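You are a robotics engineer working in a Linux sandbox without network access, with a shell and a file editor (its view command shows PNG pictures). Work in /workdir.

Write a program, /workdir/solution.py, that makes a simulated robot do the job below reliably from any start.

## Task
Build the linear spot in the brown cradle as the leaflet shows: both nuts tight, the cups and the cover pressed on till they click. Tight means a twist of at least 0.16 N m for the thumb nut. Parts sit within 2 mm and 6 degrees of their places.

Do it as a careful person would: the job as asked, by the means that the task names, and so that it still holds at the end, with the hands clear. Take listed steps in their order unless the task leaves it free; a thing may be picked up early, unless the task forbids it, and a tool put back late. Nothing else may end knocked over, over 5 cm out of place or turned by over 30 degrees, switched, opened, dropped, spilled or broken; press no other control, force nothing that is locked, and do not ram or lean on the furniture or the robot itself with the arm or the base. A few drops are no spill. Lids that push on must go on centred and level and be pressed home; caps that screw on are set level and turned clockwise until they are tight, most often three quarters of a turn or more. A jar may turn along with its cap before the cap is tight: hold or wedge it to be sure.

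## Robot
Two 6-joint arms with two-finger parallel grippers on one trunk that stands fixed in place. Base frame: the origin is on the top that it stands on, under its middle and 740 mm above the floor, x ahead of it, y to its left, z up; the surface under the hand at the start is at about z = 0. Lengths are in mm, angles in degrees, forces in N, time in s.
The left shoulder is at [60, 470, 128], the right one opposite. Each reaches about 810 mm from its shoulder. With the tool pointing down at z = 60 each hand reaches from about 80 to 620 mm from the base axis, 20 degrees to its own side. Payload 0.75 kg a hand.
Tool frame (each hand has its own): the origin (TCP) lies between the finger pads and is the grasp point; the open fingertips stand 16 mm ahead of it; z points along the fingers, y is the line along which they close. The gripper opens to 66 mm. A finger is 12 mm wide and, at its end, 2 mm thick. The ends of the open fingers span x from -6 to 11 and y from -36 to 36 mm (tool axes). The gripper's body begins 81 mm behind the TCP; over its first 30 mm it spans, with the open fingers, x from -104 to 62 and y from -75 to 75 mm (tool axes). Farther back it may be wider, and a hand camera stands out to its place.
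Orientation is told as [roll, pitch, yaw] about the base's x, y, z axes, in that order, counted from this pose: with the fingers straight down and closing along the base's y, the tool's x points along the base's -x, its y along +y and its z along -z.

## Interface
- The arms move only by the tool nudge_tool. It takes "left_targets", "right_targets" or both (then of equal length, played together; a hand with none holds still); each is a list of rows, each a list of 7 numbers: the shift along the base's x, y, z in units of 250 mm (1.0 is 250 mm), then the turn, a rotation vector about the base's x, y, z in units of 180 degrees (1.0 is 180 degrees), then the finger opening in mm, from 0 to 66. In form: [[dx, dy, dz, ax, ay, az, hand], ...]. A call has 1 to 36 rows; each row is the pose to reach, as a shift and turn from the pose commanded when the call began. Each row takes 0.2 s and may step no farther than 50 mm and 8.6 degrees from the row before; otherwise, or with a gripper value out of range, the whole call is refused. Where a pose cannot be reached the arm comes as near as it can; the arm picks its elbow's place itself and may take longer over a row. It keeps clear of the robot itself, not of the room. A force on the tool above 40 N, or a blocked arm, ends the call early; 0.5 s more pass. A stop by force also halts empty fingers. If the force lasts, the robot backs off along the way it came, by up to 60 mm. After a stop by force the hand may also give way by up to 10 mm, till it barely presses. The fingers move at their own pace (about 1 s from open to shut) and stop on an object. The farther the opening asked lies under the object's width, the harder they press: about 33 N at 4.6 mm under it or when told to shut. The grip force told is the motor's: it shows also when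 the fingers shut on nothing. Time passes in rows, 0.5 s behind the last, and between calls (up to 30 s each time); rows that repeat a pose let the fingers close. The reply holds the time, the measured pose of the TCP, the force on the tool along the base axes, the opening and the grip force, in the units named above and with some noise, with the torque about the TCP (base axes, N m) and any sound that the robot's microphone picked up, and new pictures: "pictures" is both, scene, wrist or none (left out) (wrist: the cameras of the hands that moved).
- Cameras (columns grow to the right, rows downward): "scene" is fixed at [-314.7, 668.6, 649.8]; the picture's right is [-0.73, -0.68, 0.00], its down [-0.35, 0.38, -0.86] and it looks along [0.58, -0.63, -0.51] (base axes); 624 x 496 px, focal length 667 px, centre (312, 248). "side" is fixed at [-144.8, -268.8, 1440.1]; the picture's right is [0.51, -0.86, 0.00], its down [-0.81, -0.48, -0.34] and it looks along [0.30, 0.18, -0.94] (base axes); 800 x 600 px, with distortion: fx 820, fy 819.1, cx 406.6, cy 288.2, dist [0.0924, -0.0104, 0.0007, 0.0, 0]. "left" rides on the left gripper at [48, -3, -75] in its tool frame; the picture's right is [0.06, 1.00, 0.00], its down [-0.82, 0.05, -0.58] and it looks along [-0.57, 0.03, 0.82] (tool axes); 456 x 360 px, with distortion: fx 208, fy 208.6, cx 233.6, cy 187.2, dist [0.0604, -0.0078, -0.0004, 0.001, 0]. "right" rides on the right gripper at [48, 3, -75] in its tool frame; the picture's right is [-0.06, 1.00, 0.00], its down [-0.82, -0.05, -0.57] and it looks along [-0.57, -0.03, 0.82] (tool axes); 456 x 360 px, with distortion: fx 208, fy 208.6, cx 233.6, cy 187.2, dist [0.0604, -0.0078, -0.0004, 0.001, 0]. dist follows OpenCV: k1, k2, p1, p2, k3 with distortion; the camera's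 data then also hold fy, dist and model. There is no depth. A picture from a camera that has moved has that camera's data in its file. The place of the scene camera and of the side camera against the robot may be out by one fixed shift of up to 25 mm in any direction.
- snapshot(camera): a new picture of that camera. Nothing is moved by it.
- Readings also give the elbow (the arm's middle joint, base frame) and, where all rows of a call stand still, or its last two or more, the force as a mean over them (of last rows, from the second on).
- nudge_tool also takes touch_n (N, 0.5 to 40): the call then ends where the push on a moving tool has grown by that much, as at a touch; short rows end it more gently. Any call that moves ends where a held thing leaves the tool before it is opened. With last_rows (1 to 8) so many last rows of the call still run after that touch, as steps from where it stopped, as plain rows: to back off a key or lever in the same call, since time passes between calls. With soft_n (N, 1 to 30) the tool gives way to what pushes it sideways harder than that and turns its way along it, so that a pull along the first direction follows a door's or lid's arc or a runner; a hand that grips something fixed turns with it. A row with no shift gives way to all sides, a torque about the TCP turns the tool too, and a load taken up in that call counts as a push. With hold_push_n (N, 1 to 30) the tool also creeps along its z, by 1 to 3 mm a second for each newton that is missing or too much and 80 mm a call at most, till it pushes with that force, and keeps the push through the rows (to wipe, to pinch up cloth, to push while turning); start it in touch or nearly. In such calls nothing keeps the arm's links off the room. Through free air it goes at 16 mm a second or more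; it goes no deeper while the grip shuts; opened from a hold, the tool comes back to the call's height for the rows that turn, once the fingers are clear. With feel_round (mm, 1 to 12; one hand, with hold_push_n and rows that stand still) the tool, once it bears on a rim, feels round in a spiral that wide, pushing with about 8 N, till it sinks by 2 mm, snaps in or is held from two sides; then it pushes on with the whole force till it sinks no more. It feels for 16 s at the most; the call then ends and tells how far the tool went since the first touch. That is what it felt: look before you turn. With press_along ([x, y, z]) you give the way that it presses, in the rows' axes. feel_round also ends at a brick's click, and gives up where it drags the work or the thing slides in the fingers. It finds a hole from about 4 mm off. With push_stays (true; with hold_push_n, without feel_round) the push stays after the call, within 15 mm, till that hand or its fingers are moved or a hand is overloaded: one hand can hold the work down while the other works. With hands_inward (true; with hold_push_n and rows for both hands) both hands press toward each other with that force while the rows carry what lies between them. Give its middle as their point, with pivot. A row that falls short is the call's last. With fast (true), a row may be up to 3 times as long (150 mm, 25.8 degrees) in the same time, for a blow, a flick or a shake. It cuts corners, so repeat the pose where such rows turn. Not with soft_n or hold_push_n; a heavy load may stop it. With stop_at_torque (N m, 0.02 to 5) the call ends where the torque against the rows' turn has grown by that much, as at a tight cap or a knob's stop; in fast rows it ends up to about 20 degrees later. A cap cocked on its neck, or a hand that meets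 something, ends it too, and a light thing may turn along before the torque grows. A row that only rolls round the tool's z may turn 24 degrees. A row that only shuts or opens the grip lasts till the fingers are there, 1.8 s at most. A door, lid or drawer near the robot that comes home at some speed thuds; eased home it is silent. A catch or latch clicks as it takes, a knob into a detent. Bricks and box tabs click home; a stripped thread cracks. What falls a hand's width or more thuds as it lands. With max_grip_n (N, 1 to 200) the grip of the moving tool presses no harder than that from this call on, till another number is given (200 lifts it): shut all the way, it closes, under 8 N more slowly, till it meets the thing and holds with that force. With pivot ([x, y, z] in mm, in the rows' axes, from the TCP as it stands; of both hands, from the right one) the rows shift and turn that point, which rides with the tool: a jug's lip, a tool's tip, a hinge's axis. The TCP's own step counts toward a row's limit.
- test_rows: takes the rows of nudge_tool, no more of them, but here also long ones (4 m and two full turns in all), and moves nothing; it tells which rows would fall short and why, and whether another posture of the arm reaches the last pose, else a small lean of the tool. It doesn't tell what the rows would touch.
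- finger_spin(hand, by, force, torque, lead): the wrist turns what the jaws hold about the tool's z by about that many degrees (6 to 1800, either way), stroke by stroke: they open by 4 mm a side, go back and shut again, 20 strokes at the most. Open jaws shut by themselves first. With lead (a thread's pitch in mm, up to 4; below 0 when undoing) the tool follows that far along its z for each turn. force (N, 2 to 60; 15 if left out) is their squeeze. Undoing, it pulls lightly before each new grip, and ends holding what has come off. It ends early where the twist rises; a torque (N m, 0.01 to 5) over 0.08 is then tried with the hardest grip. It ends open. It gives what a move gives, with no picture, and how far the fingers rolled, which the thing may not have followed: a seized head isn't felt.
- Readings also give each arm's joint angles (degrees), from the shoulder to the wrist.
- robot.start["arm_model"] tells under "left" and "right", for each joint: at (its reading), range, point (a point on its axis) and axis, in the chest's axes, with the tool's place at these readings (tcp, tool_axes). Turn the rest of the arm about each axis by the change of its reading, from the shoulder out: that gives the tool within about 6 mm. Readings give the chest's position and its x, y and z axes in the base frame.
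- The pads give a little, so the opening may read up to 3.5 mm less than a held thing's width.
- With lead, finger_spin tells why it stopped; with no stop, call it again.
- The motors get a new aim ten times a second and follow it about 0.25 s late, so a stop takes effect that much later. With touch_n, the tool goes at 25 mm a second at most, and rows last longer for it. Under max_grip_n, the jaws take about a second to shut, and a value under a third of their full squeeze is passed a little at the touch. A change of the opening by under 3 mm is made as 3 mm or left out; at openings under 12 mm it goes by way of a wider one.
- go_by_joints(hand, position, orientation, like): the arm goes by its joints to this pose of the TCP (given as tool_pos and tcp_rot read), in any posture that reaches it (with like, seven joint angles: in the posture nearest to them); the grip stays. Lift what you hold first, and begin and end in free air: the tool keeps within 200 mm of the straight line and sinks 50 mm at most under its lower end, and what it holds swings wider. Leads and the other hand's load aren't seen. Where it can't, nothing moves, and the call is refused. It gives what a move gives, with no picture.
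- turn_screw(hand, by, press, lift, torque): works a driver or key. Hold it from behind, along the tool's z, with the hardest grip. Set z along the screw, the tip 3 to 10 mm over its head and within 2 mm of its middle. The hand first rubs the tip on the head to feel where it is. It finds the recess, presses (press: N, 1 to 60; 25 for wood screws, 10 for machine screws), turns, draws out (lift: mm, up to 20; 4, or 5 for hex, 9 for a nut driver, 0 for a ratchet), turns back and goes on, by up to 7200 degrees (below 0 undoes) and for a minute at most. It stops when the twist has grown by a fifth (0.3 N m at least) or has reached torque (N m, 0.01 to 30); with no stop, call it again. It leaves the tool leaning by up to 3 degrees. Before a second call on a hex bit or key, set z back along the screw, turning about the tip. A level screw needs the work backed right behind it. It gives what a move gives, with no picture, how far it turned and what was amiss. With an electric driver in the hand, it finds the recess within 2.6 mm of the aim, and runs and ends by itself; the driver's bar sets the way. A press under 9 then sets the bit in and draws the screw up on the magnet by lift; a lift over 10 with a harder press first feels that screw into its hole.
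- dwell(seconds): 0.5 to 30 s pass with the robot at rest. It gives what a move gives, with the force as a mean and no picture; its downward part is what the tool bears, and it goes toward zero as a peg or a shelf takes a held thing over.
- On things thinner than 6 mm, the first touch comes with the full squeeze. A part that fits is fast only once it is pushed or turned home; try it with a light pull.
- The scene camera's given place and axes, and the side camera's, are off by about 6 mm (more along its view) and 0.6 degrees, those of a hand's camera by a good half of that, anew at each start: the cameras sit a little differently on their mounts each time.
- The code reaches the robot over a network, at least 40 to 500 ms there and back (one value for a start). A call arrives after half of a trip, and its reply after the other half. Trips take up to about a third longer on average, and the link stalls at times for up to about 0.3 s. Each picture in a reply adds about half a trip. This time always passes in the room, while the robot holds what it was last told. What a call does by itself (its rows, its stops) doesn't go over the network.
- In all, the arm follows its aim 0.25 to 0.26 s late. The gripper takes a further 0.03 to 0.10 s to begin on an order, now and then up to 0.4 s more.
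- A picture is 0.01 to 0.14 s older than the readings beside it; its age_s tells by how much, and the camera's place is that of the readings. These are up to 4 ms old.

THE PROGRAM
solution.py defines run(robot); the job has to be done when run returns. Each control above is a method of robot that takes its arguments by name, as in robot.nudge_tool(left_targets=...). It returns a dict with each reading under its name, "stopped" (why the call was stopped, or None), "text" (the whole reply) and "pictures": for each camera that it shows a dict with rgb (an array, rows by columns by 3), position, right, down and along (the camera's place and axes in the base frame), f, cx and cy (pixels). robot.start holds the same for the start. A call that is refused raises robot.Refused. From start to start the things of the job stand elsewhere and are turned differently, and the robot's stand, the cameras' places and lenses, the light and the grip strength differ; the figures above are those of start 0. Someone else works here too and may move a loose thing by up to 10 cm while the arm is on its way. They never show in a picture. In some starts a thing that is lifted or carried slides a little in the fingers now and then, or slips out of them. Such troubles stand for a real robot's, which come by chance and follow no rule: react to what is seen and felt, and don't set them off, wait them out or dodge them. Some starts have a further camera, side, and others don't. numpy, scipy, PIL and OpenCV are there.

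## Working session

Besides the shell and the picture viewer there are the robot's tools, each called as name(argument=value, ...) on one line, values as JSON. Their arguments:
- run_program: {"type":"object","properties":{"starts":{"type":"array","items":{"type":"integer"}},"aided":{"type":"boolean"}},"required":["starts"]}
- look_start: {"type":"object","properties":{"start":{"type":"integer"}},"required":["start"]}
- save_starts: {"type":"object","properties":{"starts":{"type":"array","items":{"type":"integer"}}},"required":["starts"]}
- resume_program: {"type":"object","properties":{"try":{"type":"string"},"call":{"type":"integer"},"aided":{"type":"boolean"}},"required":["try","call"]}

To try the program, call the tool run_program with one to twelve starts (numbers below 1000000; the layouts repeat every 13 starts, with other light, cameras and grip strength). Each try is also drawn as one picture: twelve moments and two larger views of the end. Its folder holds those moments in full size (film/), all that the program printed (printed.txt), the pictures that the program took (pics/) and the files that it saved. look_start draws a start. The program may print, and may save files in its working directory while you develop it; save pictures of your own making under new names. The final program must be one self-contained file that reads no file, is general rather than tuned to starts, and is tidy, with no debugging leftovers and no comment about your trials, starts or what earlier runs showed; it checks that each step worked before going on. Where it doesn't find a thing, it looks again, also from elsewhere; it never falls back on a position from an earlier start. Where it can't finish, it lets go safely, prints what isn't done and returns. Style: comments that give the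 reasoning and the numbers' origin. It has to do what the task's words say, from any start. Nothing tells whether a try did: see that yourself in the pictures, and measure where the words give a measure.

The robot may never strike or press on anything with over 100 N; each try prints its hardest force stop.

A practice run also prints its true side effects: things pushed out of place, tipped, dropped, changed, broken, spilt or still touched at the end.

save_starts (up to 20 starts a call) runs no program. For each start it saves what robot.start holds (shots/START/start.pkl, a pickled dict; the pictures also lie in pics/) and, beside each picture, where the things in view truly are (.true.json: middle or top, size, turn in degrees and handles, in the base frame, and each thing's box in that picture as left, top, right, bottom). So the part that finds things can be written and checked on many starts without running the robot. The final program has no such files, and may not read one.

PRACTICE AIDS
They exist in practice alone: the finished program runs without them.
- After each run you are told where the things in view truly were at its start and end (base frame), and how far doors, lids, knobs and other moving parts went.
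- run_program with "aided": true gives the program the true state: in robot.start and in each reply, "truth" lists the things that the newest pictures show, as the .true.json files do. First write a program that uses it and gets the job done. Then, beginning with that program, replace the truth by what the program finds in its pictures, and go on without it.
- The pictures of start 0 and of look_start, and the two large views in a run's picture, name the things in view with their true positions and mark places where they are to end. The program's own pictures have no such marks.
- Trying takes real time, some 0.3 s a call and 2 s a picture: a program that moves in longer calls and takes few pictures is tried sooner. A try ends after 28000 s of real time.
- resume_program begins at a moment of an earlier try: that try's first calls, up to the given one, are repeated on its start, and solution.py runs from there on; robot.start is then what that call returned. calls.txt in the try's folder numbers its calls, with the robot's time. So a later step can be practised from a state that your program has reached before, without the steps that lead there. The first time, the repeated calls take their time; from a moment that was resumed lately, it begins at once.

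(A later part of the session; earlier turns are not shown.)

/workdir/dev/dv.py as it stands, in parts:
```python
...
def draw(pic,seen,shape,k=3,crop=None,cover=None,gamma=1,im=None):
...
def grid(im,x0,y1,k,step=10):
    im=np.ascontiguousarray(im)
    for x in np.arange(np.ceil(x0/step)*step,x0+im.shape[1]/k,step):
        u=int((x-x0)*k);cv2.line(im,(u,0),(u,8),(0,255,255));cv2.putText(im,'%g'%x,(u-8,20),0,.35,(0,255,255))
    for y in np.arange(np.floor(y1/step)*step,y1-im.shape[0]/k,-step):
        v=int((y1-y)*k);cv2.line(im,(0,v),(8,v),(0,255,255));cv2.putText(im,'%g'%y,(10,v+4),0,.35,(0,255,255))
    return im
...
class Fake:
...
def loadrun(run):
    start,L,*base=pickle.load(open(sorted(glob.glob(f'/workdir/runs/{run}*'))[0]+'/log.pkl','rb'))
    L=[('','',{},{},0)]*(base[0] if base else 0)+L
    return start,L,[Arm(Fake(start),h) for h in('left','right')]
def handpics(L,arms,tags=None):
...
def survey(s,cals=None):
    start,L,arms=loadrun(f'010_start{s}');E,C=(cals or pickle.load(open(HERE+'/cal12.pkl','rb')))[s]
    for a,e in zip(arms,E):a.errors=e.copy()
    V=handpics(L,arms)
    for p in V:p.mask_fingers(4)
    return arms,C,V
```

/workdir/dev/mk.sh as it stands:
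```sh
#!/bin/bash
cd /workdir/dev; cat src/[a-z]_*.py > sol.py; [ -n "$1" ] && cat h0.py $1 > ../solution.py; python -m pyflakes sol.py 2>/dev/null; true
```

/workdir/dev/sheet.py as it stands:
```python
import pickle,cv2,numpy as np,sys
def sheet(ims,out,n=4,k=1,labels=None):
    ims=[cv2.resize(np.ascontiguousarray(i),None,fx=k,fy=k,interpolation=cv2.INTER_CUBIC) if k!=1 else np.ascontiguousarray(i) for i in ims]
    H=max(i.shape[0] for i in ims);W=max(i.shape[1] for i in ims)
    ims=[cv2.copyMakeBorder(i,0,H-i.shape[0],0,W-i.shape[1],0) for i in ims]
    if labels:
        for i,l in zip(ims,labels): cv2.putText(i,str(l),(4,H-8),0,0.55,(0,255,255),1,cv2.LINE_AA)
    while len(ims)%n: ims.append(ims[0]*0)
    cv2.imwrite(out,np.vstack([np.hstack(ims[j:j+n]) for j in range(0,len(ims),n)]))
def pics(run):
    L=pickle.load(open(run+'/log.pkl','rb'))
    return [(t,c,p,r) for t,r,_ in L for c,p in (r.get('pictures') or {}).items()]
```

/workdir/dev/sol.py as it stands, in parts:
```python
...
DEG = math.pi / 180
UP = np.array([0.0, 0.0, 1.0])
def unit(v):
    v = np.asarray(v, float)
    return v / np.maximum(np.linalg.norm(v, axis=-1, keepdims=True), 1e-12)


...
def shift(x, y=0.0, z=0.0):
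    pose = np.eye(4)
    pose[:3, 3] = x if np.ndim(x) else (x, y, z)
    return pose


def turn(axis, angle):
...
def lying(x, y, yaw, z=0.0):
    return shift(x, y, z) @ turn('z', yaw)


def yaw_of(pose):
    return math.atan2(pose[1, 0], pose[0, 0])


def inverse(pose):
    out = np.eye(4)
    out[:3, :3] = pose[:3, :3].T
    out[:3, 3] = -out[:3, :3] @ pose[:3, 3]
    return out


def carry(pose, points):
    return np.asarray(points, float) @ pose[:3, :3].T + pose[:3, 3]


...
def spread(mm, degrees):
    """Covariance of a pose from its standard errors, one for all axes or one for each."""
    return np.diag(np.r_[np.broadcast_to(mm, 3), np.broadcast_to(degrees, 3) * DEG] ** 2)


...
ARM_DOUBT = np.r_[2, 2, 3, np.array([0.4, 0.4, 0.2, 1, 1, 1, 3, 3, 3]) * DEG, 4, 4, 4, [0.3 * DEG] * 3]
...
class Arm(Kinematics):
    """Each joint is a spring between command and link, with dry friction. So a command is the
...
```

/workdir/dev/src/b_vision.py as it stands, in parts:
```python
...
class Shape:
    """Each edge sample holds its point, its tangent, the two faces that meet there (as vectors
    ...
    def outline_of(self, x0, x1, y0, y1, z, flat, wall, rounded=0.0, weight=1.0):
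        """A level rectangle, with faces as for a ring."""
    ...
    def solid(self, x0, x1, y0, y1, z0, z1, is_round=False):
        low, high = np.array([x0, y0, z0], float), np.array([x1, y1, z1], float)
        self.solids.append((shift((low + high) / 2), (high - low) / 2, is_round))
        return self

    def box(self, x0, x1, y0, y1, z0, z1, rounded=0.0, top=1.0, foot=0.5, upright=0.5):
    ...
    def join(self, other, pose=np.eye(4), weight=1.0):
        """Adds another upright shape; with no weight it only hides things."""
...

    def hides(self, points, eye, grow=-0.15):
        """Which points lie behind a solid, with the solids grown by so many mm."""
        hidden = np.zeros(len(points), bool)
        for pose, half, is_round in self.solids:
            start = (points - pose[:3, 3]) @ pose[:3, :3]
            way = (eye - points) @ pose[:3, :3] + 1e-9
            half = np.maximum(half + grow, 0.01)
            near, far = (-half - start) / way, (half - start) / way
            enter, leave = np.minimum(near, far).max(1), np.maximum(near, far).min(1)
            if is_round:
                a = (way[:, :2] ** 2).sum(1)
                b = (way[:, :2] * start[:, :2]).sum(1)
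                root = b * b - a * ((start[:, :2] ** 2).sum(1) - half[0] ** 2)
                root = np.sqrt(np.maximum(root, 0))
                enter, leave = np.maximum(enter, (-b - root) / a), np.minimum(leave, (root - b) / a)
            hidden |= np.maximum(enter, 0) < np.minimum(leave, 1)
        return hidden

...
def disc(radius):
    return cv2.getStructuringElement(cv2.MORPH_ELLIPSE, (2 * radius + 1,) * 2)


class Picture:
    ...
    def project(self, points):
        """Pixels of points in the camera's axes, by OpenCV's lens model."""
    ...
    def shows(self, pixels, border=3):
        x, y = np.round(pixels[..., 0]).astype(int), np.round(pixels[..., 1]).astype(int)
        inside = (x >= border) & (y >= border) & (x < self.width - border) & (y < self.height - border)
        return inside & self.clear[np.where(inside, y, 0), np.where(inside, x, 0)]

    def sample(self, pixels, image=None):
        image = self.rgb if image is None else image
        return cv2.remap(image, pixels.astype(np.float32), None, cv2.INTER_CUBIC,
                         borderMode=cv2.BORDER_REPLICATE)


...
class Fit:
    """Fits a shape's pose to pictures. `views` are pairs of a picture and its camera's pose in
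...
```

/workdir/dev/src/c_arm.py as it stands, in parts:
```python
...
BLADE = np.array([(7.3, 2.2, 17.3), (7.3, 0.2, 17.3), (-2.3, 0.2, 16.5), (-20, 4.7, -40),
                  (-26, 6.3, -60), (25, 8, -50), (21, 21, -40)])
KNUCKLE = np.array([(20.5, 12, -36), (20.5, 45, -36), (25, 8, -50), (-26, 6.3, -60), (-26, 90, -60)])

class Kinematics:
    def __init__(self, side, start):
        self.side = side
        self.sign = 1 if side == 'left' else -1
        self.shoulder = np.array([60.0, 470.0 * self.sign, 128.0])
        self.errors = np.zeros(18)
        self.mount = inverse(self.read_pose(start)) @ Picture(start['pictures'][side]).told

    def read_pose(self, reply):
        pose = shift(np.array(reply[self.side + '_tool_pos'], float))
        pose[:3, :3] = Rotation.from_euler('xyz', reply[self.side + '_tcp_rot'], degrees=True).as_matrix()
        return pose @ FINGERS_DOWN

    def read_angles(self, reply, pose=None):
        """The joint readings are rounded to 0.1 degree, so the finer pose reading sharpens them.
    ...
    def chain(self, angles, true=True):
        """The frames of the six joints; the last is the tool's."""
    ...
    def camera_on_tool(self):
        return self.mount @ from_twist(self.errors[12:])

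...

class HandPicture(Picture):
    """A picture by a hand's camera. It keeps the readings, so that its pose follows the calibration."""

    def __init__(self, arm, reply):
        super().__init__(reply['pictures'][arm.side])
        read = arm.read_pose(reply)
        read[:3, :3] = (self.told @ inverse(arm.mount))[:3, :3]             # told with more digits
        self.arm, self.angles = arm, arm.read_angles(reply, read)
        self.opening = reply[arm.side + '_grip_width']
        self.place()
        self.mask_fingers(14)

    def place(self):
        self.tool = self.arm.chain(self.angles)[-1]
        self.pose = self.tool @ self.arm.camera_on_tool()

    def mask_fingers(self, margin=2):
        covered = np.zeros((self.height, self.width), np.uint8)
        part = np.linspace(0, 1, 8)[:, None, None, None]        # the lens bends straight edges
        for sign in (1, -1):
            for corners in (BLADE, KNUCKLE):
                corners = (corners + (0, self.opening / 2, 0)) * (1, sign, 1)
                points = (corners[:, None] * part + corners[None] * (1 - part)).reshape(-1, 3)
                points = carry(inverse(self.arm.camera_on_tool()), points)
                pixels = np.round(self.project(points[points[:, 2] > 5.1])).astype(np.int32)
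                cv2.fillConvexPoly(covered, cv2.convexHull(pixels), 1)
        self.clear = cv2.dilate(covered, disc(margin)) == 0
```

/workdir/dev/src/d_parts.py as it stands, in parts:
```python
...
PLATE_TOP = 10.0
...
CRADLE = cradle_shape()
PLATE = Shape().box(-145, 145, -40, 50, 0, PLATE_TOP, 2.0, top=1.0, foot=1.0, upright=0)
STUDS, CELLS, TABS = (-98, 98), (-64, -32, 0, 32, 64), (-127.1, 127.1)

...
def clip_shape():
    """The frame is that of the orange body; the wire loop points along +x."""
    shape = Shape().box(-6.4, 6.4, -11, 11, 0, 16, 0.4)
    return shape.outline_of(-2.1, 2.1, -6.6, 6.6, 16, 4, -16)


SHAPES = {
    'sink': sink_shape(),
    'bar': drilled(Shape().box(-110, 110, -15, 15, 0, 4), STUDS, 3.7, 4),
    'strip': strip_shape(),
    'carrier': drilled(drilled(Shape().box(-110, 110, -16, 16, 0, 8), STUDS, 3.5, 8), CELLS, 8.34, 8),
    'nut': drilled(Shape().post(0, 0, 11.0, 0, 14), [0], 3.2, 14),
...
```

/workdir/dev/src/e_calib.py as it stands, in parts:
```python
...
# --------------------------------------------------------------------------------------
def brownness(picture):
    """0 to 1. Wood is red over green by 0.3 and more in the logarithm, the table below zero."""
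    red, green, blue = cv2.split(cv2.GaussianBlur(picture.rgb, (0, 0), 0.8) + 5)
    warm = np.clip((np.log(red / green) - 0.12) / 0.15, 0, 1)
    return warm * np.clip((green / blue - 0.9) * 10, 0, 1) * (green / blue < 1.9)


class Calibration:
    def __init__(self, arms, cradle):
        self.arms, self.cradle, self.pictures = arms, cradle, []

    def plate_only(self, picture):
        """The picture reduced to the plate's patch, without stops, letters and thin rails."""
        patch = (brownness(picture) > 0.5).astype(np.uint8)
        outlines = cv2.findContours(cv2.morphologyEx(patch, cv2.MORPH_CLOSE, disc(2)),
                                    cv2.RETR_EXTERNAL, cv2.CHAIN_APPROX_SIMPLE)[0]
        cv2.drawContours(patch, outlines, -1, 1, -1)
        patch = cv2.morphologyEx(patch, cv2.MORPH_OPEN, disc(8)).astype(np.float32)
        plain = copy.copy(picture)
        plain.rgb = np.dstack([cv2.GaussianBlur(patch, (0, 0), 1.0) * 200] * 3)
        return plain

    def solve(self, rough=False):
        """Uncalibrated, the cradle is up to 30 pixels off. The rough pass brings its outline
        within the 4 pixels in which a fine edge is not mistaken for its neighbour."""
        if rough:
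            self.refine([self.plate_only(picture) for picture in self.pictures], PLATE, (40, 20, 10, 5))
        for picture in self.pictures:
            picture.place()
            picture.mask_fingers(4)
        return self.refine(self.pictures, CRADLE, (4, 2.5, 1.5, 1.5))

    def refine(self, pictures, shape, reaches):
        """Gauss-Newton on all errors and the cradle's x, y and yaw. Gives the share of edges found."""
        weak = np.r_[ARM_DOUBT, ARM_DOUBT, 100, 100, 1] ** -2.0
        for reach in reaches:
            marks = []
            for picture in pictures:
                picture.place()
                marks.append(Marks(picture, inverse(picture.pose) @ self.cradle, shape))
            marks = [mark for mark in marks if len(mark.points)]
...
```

View /workdir/dev/v/a.png

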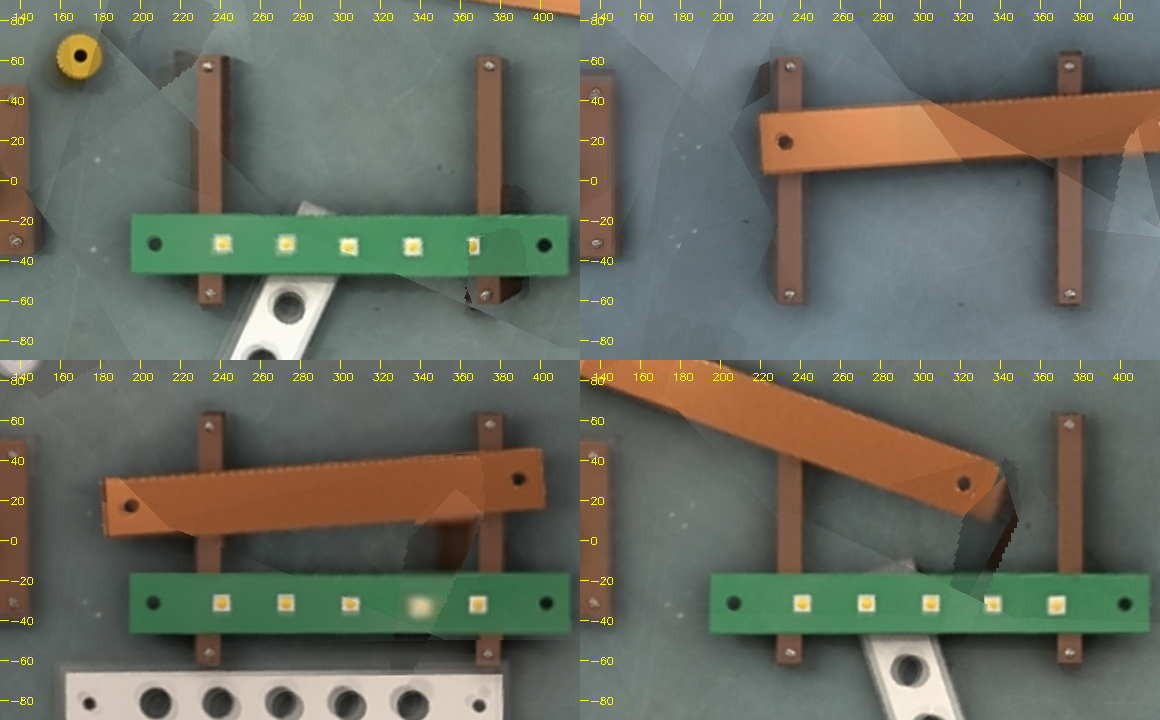

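```bash
cd /workdir/dev; python - <<'E'
import re
p='src/b_vision.py';s=open(p).read()
s=s.replace('''    def hides(self, points, eye, grow=-0.15):''','''    def distance(self, points):
        """From each point to the nearest solid; below zero inside one."""
        nearest = np.full(points.shape[:-1], np.inf)
        for pose, half, is_round in self.solids:
            out = np.abs((points - pose[:3, 3]) @ pose[:3, :3])
            if is_round:
                out[..., 0] = np.hypot(out[..., 0], out[..., 1])
                out[..., 1] = -np.inf
            out -= half
            gap = np.sqrt((np.maximum(out, 0) ** 2).sum(-1)) + np.minimum(out.max(-1), 0)
            nearest = np.minimum(nearest, gap)
        return nearest

    def hides(self, points, eye, grow=-0.15):''')
s=s.replace('''    def sample(self, pixels, image=None):''','''    def mask(self, points, margin):
        """Marks the hull of some points (in the camera's axes) as not to be used."""
        pixels = np.round(self.project(points[points[:, 2] > 5.1])).astype(np.int32)
        if len(pixels):
            covered = np.zeros((self.height, self.width), np.uint8)
            cv2.fillConvexPoly(covered, cv2.convexHull(pixels), 1)
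            self.clear &= cv2.dilate(covered, disc(margin)) == 0

    def sample(self, pixels, image=None):''')
open(p,'w').write(s)

p='src/c_arm.py';s=open(p).read()
s=s[:s.index('class HandPicture')]+'''class HandPicture(Picture):
    """A picture by a hand's camera. It keeps the readings, so that its pose follows the calibration."""

    def __init__(self, arm, reply):
        super().__init__(reply['pictures'][arm.side])
        read = arm.read_pose(reply)
        read[:3, :3] = (self.told @ inverse(arm.mount))[:3, :3]             # told with more digits
        self.arm, self.angles = arm, arm.read_angles(reply, read)
        self.readings = {name: value for name, value in reply.items() if name != 'pictures'}
        self.place()
        self.mask_robot()

    def place(self):
        self.tool = self.arm.chain(self.angles)[-1]
        self.pose = self.tool @ self.arm.camera_on_tool()

    def mask_robot(self):
        """Hides the own fingers and the other arm. An uncalibrated mount is up to 14 pixels off."""
        margin = 2 if self.arm.errors.any() else 14
        self.clear[:] = True
        for hull in finger_hulls(self.readings[self.arm.side + '_grip_width']):
            self.mask(carry(inverse(self.arm.camera_on_tool()), hull), margin)
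        other = self.arm.other
        frames = other.chain(other.read_angles(self.readings))
        for hull in finger_hulls(self.readings[other.side + '_grip_width'])[::2]:
            self.mask(carry(inverse(self.pose) @ frames[-1], hull), margin)
        for *centre, radius in np.vstack([arm_balls(frames), moved(frames[-1], BODY)]):
            self.mask(carry(inverse(self.pose), centre) + radius * GLOBE, 0)

    def likeness(self, kind):
        """0 to 1 for each pixel: how much its colour, set against the table's, is that of a kind."""
        red, green, blue = cv2.split(np.log((self.rgb + 5) / (self.arm.table_colour + 5)).astype(np.float32))
        mean, width = TINTS[kind]
        square = sum(((value - m) / w) ** 2 for value, m, w in zip((green, red - green, green - blue), mean, width))
        return 1 / (1 + square ** 2)
'''
s=s.replace('''

class Kinematics:''','''# Balls (x, y, z, radius) that fill the gripper's body as the task gives it: rail, camera, housing, wrist.
BODY = np.array([(0, -52, -98, 27), (0, 0, -100, 36), (0, 52, -98, 27), (44, 0, -92, 20), (-45, 0, -108, 30),
                 (-78, 0, -108, 31), (-70, 0, -138, 33), (0, 0, -145, 45), (0, 0, -190, 45)], float)
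GLOBE = unit([(x, y, z) for x in range(-2, 3) for y in range(-2, 3) for z in range(-2, 3) if x or y or z])


def moved(pose, balls):
    return np.c_[carry(pose, balls[:, :3]), balls[:, 3]]


def finger_hulls(opening):
    """Blade and knuckle of each finger, with points along the edges since the lens bends them."""
    part = np.linspace(0, 1, 8)[:, None, None, None]
    hulls = [(corners + (0, opening / 2, 0)) * (1, sign, 1) for sign in (1, -1) for corners in (BLADE, KNUCKLE)]
    return [(hull[:, None] * part + hull[None] * (1 - part)).reshape(-1, 3) for hull in hulls]


def hand_balls(opening):
    """The blades' three long edges as points, the knuckles and the body as balls."""
    part = np.array([0, 0.1, 0.2, 0.35, 0.5, 0.7, 1])[:, None]
    finger = np.vstack([BLADE[a] + part * (BLADE[b] - BLADE[a]) for a, b in ((0, 6), (1, 5), (2, 3))])
    finger = np.vstack([np.c_[finger, np.zeros(len(finger))], (0, 22, -58, 24)]) + (0, opening / 2, 0, 0)
    return np.vstack([finger, finger * (1, -1, 1, 1), BODY])


def arm_balls(frames):
    """Base column, upper arm and forearm."""
    shoulder, elbow, wrist = (frames[joint][:3, 3] for joint in (1, 2, 4))
    links = ((shoulder * (1, 1, 0), shoulder, 80, 3), (shoulder, elbow, 62, 6), (elbow, wrist, 45, 7))
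    return np.vstack([np.c_[np.linspace(a, b, count), np.full(count, radius)] for a, b, radius, count in links])


class Kinematics:''')
s=s.replace('''        self.errors = np.zeros(18)
''','''        self.errors = np.zeros(18)
        self.other = self.table_colour = None
''')
open(p,'w').write(s)

p='src/d_parts.py';s=open(p).read()
s=s.replace('''STUDS, CELLS''','''RAILS = Shape().box(229, 241, -62, 62, 0, 14).box(369, 381, -62, 62, 0, 14)     # in the cradle's frame
STUDS, CELLS''')
s=s.replace('''    return shape.outline_of(-2.1, 2.1, -6.6, 6.6, 16, 4, -16)''','''    return shape.outline_of(-2.1, 2.1, -6.6, 6.6, 16, 4, -16).solid(6.4, 33, -7.5, 7.5, 1, 3)''')
s+='''# The leaflet is an A3 board; its frame lies in its lower edge, with z up its face and x behind it.
LEAFLET = Shape().box(0, 2, -211, 211, 0, 298, top=0.5, foot=1.0, upright=1.0)
LEAFLET_LEAN = 32 * DEG
SIZES = {'sink': (226, 36, 30), 'bar': (220, 30, 4), 'strip': (220, 30, 1.6), 'carrier': (220, 32, 8),
         'nut': (22, 22, 14), 'lens': (20.6, 20.6, 15), 'cup': (27.6, 27.6, 20), 'clip': (12.8, 22, 16),
         'cover': (233, 43, 38), 'cradle': (290, 90, PLATE_TOP)}
ROUND = ('nut', 'lens', 'cup')
# Colour against the table's, in logarithms (brightness, red over green, green over blue): the
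# mean and the spread. Metal and gloss vary much in brightness.
TINTS = {'cradle': ((-0.35, 0.40, 0.24), (0.35, 0.13, 0.13)), 'sink': ((0.05, 0.065, -0.05), (0.4, 0.05, 0.04)),
         'bar': ((0.05, 0.50, 0.44), (0.7, 0.2, 0.16)), 'strip': ((0.07, -0.50, 0.32), (0.5, 0.28, 0.2)),
         'carrier': ((0.65, 0.09, 0.02), (0.3, 0.12, 0.1)), 'nut': ((0.15, 0.30, 0.95), (0.8, 0.22, 0.4)),
         'lens': ((0.47, 0.06, -0.05), (0.25, 0.1, 0.08)), 'cup': ((-1.8, 0.04, 0.0), (1.2, 0.3, 0.3)),
         'clip': ((-0.05, 0.66, 0.38), (0.6, 0.25, 0.3)), 'cover': ((0.62, 0.08, -0.02), (0.35, 0.12, 0.1))}
'''
open(p,'w').write(s)

p='src/e_calib.py';s=open(p).read()
a=s.index('def brownness');b=s.index('class Calibration');s=s[:a]+s[b:]
a=s.index('    def plate_only');b=s.index('    def refine')
s=s[:a]+'''    def plate_only(self, picture):
        """The picture reduced to the wooden patch that best covers the plate's expected place,
        without stops, letters and thin rails."""
        patch = (cv2.GaussianBlur(picture.likeness('cradle'), (0, 0), 1.0) > 0.3).astype(np.uint8)
        outlines = cv2.findContours(cv2.morphologyEx(patch, cv2.MORPH_CLOSE, disc(2)),
                                    cv2.RETR_EXTERNAL, cv2.CHAIN_APPROX_SIMPLE)[0]
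        cv2.drawContours(patch, outlines, -1, 1, -1)
        labels = cv2.connectedComponents(cv2.morphologyEx(patch, cv2.MORPH_OPEN, disc(8)))[1]
        plate = [(x, y, PLATE_TOP) for x in range(-120, 121, 10) for y in (-20, 5, 30)]
        pixels = picture.project(carry(inverse(picture.pose) @ self.cradle, plate))
        column, row = np.round(pixels[picture.shows(pixels)]).astype(int).T
        votes = np.bincount(labels[row, column], minlength=2)[1:]
        plain = copy.copy(picture)
        patch = np.isin(labels, 1 + np.nonzero(votes > 2)[0]).astype(np.float32)
        plain.rgb = np.dstack([cv2.GaussianBlur(patch, (0, 0), 1.0) * 200] * 3)
        return plain

    def solve(self):
        """Uncalibrated, the cradle is up to 40 pixels off. The rough pass brings its outline
        within the 4 pixels in which a fine edge is not mistaken for its neighbour."""
        for reaches in ((50, 30, 20, 10), (15, 8, 5)):
            self.refine([self.plate_only(picture) for picture in self.pictures], PLATE, reaches)
            for picture in self.pictures:
                picture.place()
                picture.mask_robot()
        return self.refine(self.pictures, CRADLE, (4, 2.5, 1.5, 1.5))

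'''+s[b:]
open(p,'w').write(s)

p='dv.py';s=open(p).read()
s=s.replace("    return start,L,[Arm(Fake(start),h) for h in('left','right')]","    A=[Arm(Fake(start),h) for h in('left','right')];A[0].other,A[1].other=A[::-1]\n    return start,L,A")
s=s.replace("    for p in V:p.mask_fingers(4)\n","    for a in arms:a.table_colour=np.median([np.median(p.rgb[p.clear],0) for p in V if p.arm is a and p.tag=='survey'],0)\n")
open(p,'w').write(s)
E
cat > src/g_find.py <<'E'


# --------------------------------------------------------------------------------------
# Finding things: colour proposes places in a view from above, the fit of the edges decides.
# --------------------------------------------------------------------------------------
class Thing:
    def __init__(self, kind, pose, score=1.0):
        self.kind, self.pose, self.score, self.shape = kind, pose, score, SHAPES[kind]


def gather(things, weight=0.0):
    shape = Shape()
    for thing in things:
        shape.join(thing.shape, thing.pose, weight)
    return shape


class TopView:
    CELL = 2.0

    def __init__(self, pictures, low=(-80, -660), high=(760, 660)):
        self.pictures = pictures
        self.grid = np.dstack(np.meshgrid(*map(np.arange, low, high, [self.CELL] * 2), indexing='ij'))

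    def likeness(self, kind, height):
        """The pictures' mean on a level plane, with near and steep views counting most."""
        points = np.dstack([self.grid, np.full(self.grid.shape[:2], height)])
        total, weights = np.zeros(points.shape[:2]), np.full(points.shape[:2], 1e-4)
        for picture in self.pictures:
            near = np.linalg.norm(self.grid - picture.pose[:2, 3], axis=2) < 450
            if near.any():
                rows, columns = np.nonzero(near)
                window = np.s_[rows.min():rows.max() + 1, columns.min():columns.max() + 1]
                local = carry(inverse(picture.pose), points[window])
                pixels = picture.project(local)
                weight = picture.shows(pixels) * ((picture.pose[2, 3] - height) * 200 / (local ** 2).sum(2)) ** 2
                total[window] += weight * picture.sample(pixels, picture.likeness(kind))
                weights[window] += weight
        return (total / weights).astype(np.float32)

    def peaks(self, image, length, width, count, is_round=False, allowed=True):
        """The best places for a patch that is filled, and empty for 8 mm around it."""
        half = int((math.hypot(length, width) / 2 + 12) / self.CELL)
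        offsets = np.dstack(np.mgrid[-half:half + 1, -half:half + 1]) * self.CELL
        yaws = [0.0] if is_round else np.arange(0, 180, 3 if length > 100 else 15) * DEG
        best, best_yaw = np.full(image.shape, -1.0), np.zeros(image.shape)
        for yaw in yaws:
            local = np.abs(offsets @ turn('z', yaw)[:2, :2])
            out = np.linalg.norm(local, axis=2) - width / 2 if is_round else (local - (length / 2, width / 2)).max(2)
            inside, around = out < 0, (out > 2) & (out < 10)
            response = cv2.filter2D(image, -1, inside / inside.sum() - 0.8 * around / around.sum())
            best_yaw[response > best] = yaw
            best = np.maximum(best, response)
        best *= allowed
        found = []
        for _ in range(count):
            at = np.unravel_index(best.argmax(), best.shape)
            if best[at] > 0.08:
                found.append((float(best[at]), lying(*self.grid[at], best_yaw[at])))
            best[np.linalg.norm(self.grid - self.grid[at], axis=2) < max(18, 0.6 * width)] = 0
        return found

    def cradle(self):
        """The plate's middle is 5 mm off the cradle's origin; its lettered side faces the robot."""
        for _, pose in self.peaks(self.likeness('cradle', PLATE_TOP), *SIZES['cradle'][:2], 1):
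            return pose @ turn('z', math.pi * (pose[0, 1] > 0)) @ shift(0, -5)

    def leaflet(self):
        """Its lower edge is the only straight one of 420 mm with white behind and table before it."""
        white = cv2.morphologyEx(self.likeness('cover', 0.0), cv2.MORPH_CLOSE, disc(4))
        offsets = np.dstack(np.mgrid[-50:51, -115:116]) * self.CELL
        found = []
        for yaw in np.arange(-20, 21, 2) * DEG:
            x, y = np.moveaxis(offsets @ turn('z', yaw)[:2, :2], 2, 0)
            inside = (np.abs(y) < 211) & (x > 0) & (x < 20)
            around = (np.abs(y) < 228) & (x > -16) & (x < 20) & ~inside
            response = cv2.filter2D(white, -1, inside / inside.sum() - around / around.sum())
            at = np.unravel_index(response.argmax(), response.shape)
            found.append((response[at], *self.grid[at], yaw))
        return lying(*max(found)[1:]) @ turn('y', LEAFLET_LEAN)

    def parts(self, kind, count, known):
        """Up to so many parts of a kind, outside the known solids. Flat ones may lie on the rails
        or, tilted, half on them."""
        length, width, height = SIZES[kind]
        found = []
        for level in (0.0, 14.0) if kind in ('bar', 'strip', 'carrier') else (0.0,):
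            image = self.likeness(kind, level + height * (0.6 if kind == 'cup' else 1))
            for colour, pose in self.peaks(image, length, width, count + 8, kind in ROUND):
                pose = shift(0, 0, level) @ pose
                if known.distance(carry(pose, (0, 0, height * 0.6))) < min(width, height) * 0.3:
                    continue
                doubt = spread((4, 4, 5), (2, 4, 2)) if length > 100 else spread((4, 4, 2), (1, 1, 10))
                fit = Fit(views_of(self.pictures, pose), SHAPES[kind], pose, doubt, (7, 4, 2.5, 1.5), known)
                found.append((fit.score * min(colour, 0.5) ** 0.5, Thing(kind, fit.pose, fit.score), colour))
        things = []
        for _, thing, colour in sorted(found, key=lambda entry: -entry[0]):
            thing.colour = colour
            if all(np.linalg.norm(thing.pose[:2, 3] - other.pose[:2, 3]) > 0.8 * max(length, width) for other in things):
                things.append(thing)
        return things[:count + 1]


def views_of(pictures, pose, count=7):
    """The nearest pictures that show a place, each with its camera's pose."""
    shown = [picture for picture in pictures
             if picture.shows(picture.project(carry(inverse(picture.pose) @ pose, [(-10, 0, 5), (10, 0, 5)]))).any()]
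    shown.sort(key=lambda picture: np.linalg.norm(picture.pose[:3, 3] - pose[:3, 3]))
    return [(picture, picture.pose) for picture in shown[:count]]


def loop_outward(views, pose):
    """A clip's body is the same both ways round. The wire shows as a line, dark or bright,
    against the table 2 mm to either side of it."""
    wire = np.array([(x, y, 2.0) for x in range(15, 31, 2) for y in (-7, 7)] + [(32.5, y, 1.5) for y in range(-4, 5, 2)])
    aside = np.where(wire[:, :1] > 32, (2, 0, 0), (0, 2, 0))

    def contrast(guess):
        total = [0.0]
        for picture, camera in views:
            pixels = picture.project(carry(inverse(camera) @ guess, [wire, wire + aside, wire - aside]))
            seen = picture.shows(pixels).all(0) & ~SHAPES['clip'].hides(wire + UP * 2, (inverse(guess) @ camera)[:3, 3])
            middle, one, two = picture.sample(pixels).mean(2)
            total += list(np.maximum(np.minimum(one, two) - middle, middle - np.maximum(one, two))[seen])
        return np.mean(total)

    return max(pose, pose @ turn('z', math.pi), key=contrast)
E
cat > t.py <<'E'
from dv import *
import time
out={}
for s in range(12):
    arms,C,V=survey(s,{s:([np.zeros(18)]*2,None)});t=time.time()
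    C=TopView([p for p in V if p.tag=='survey']).cradle();cal=Calibration(arms,C);cal.pictures=V;sc=cal.solve()
    print(s,C[:2,3],round(sc,2),cal.cradle[:2,3],round(yaw_of(cal.cradle)/DEG,1),round(time.time()-t,1),flush=True);out[s]=([a.errors for a in arms],cal.cradle)
pickle.dump(out,open('cal12.pkl','wb'))
E
OMP_NUM_THREADS=1 python t.py
```

```text
0 [334.97  -6.52] 0.99 [329.48 -12.63] 89.8 2.5
1 [383.  44.] 0.91 [374.64  36.96] 89.9 2.4
2 [386.99 -58.26] 0.99 [378.56 -62.16] 89.8 2.4
3 [371.  38.] 0.91 [385.58  40.45] 90.0 2.3
4 [391. -66.] 0.99 [377.39 -60.  ] 90.1 2.4
5 [386.99 -58.26] 0.99 [377.26 -59.63] 90.1 2.3
6 [385. -70.] 0.99 [379.36 -57.52] 90.1 2.3
7 [378.97  41.48] 0.91 [378.13  39.33] 90.2 2.3
8 [380.99  28.26] 0.89 [381.42  44.54] 90.7 2.2
9 [384.99  34.26] 0.92 [379.88  42.28] 90.2 2.2
10 [391.  40.] 0.94 [377.75  38.28] 90.0 2.2
11 [333. -12.] 0.98 [327.54  -8.33] 90.4 2.3
```

```bash
cd /workdir/dev; cat > t.py <<'E'
from dv import *
ims=[]
for s in (1,3,8):
    arms,C,V=survey(s);R=[]
    for i,p in enumerate(V):
        f=Fit([(p,p.pose)],CRADLE,C,spread(.01,.001),(1.5,))
        if f.count>5:R.append((round(f.score,2),p.arm.side[0],i,int(f.count)))
    R.sort();print(s,R[:12]);print(arms[0].errors/ARM_DOUBT,arms[1].errors/ARM_DOUBT)
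    cal=Calibration(arms,C)
    for r in R[:2]:p=V[r[2]];ims.append(draw(p,inverse(p.pose)@C,CRADLE,1));ims.append(cal.plate_only(p).rgb.astype(np.uint8)+(~p.clear)[...,None].astype(np.uint8)*50)
sheet(ims,'v/a.png',4,1)
E
OMP_NUM_THREADS=1 python t.py
```

```text
1 [(np.float64(0.45), 'r', 14, 114), (np.float64(0.45), 'r', 15, 36), (np.float64(0.92), 'l', 21, 142), (np.float64(0.92), 'l', 22, 88), (np.float64(0.94), 'r', 29, 91), (np.float64(0.95), 'r', 31, 65), (np.float64(0.96), 'l', 25, 81), (np.float64(0.97), 'r', 34, 36), (np.float64(0.98), 'l', 6, 59), (np.float64(0.98), 'l', 23, 96), (np.float64(0.98), 'l', 26, 90), (np.float64(0.98), 'l', 27, 143)]
[ 0.22 -0.53  0.35 -1.04  1.29  0.12  0.63  0.01  0.03 -0.63  0.42 -0.01 -0.4   0.86 -1.06 -0.51  0.31  0.25] [-0.22  0.53 -0.26 -0.3   0.29  0.24  1.2   0.13 -0.13 -1.42  0.57 -0.2  -1.37  0.03  0.95  0.25  0.62  0.52]
3 [(np.float64(0.63), 'l', 20, 129), (np.float64(0.77), 'l', 18, 137), (np.float64(0.79), 'l', 24, 75), (np.float64(0.79), 'l', 27, 149), (np.float64(0.8), 'l', 21, 145), (np.float64(0.8), 'l', 26, 96), (np.float64(0.84), 'l', 19, 88), (np.float64(0.86), 'l', 23, 121), (np.float64(0.88), 'l', 25, 95), (np.float64(0.91), 'l', 22, 89), (np.float64(0.93), 'r', 16, 44), (np.float64(0.96), 'r', 28, 89)]
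[-0.11 -0.45 -0.46  0.05  2.22 -0.21 -1.04 -0.36 -0.27  1.22 -0.48 -0.32 -0.17  1.06 -0.75  0.    0.18  0.1 ] [ 0.11  0.45  0.57  1.17  1.2   0.04  0.18  0.51 -0.48 -0.19 -0.44 -0.25 -1.09  0.37 -0.25  0.25 -0.68 -0.43]
8 [(np.float64(0.71), 'l', 27, 140), (np.float64(0.72), 'l', 20, 145), (np.float64(0.73), 'l', 26, 97), (np.float64(0.74), 'l', 5, 109), (np.float64(0.78), 'l', 18, 160), (np.float64(0.78), 'l', 21, 156), (np.float64(0.8), 'l', 19, 111), (np.float64(0.81), 'l', 7, 79), (np.float64(0.83), 'l', 23, 118), (np.float64(0.83), 'l', 24, 94), (np.float64(0.85), 'l', 22, 103), (np.float64(0.85), 'l', 25, 83)]
[ 0.02  0.01 -0.3  -1.02 -0.12 -0.09 -0.44  0.89 -0.38  1.22  0.44 -0.17 -0.83  0.23 -0.98  0.29  0.07  0.1 ] [-0.02 -0.01  0.32  0.26  0.6   0.13  0.64  0.11 -0.27  0.01 -0.65 -0.73  0.35 -0.33 -0.41 -0.43  0.36  0.14]
```

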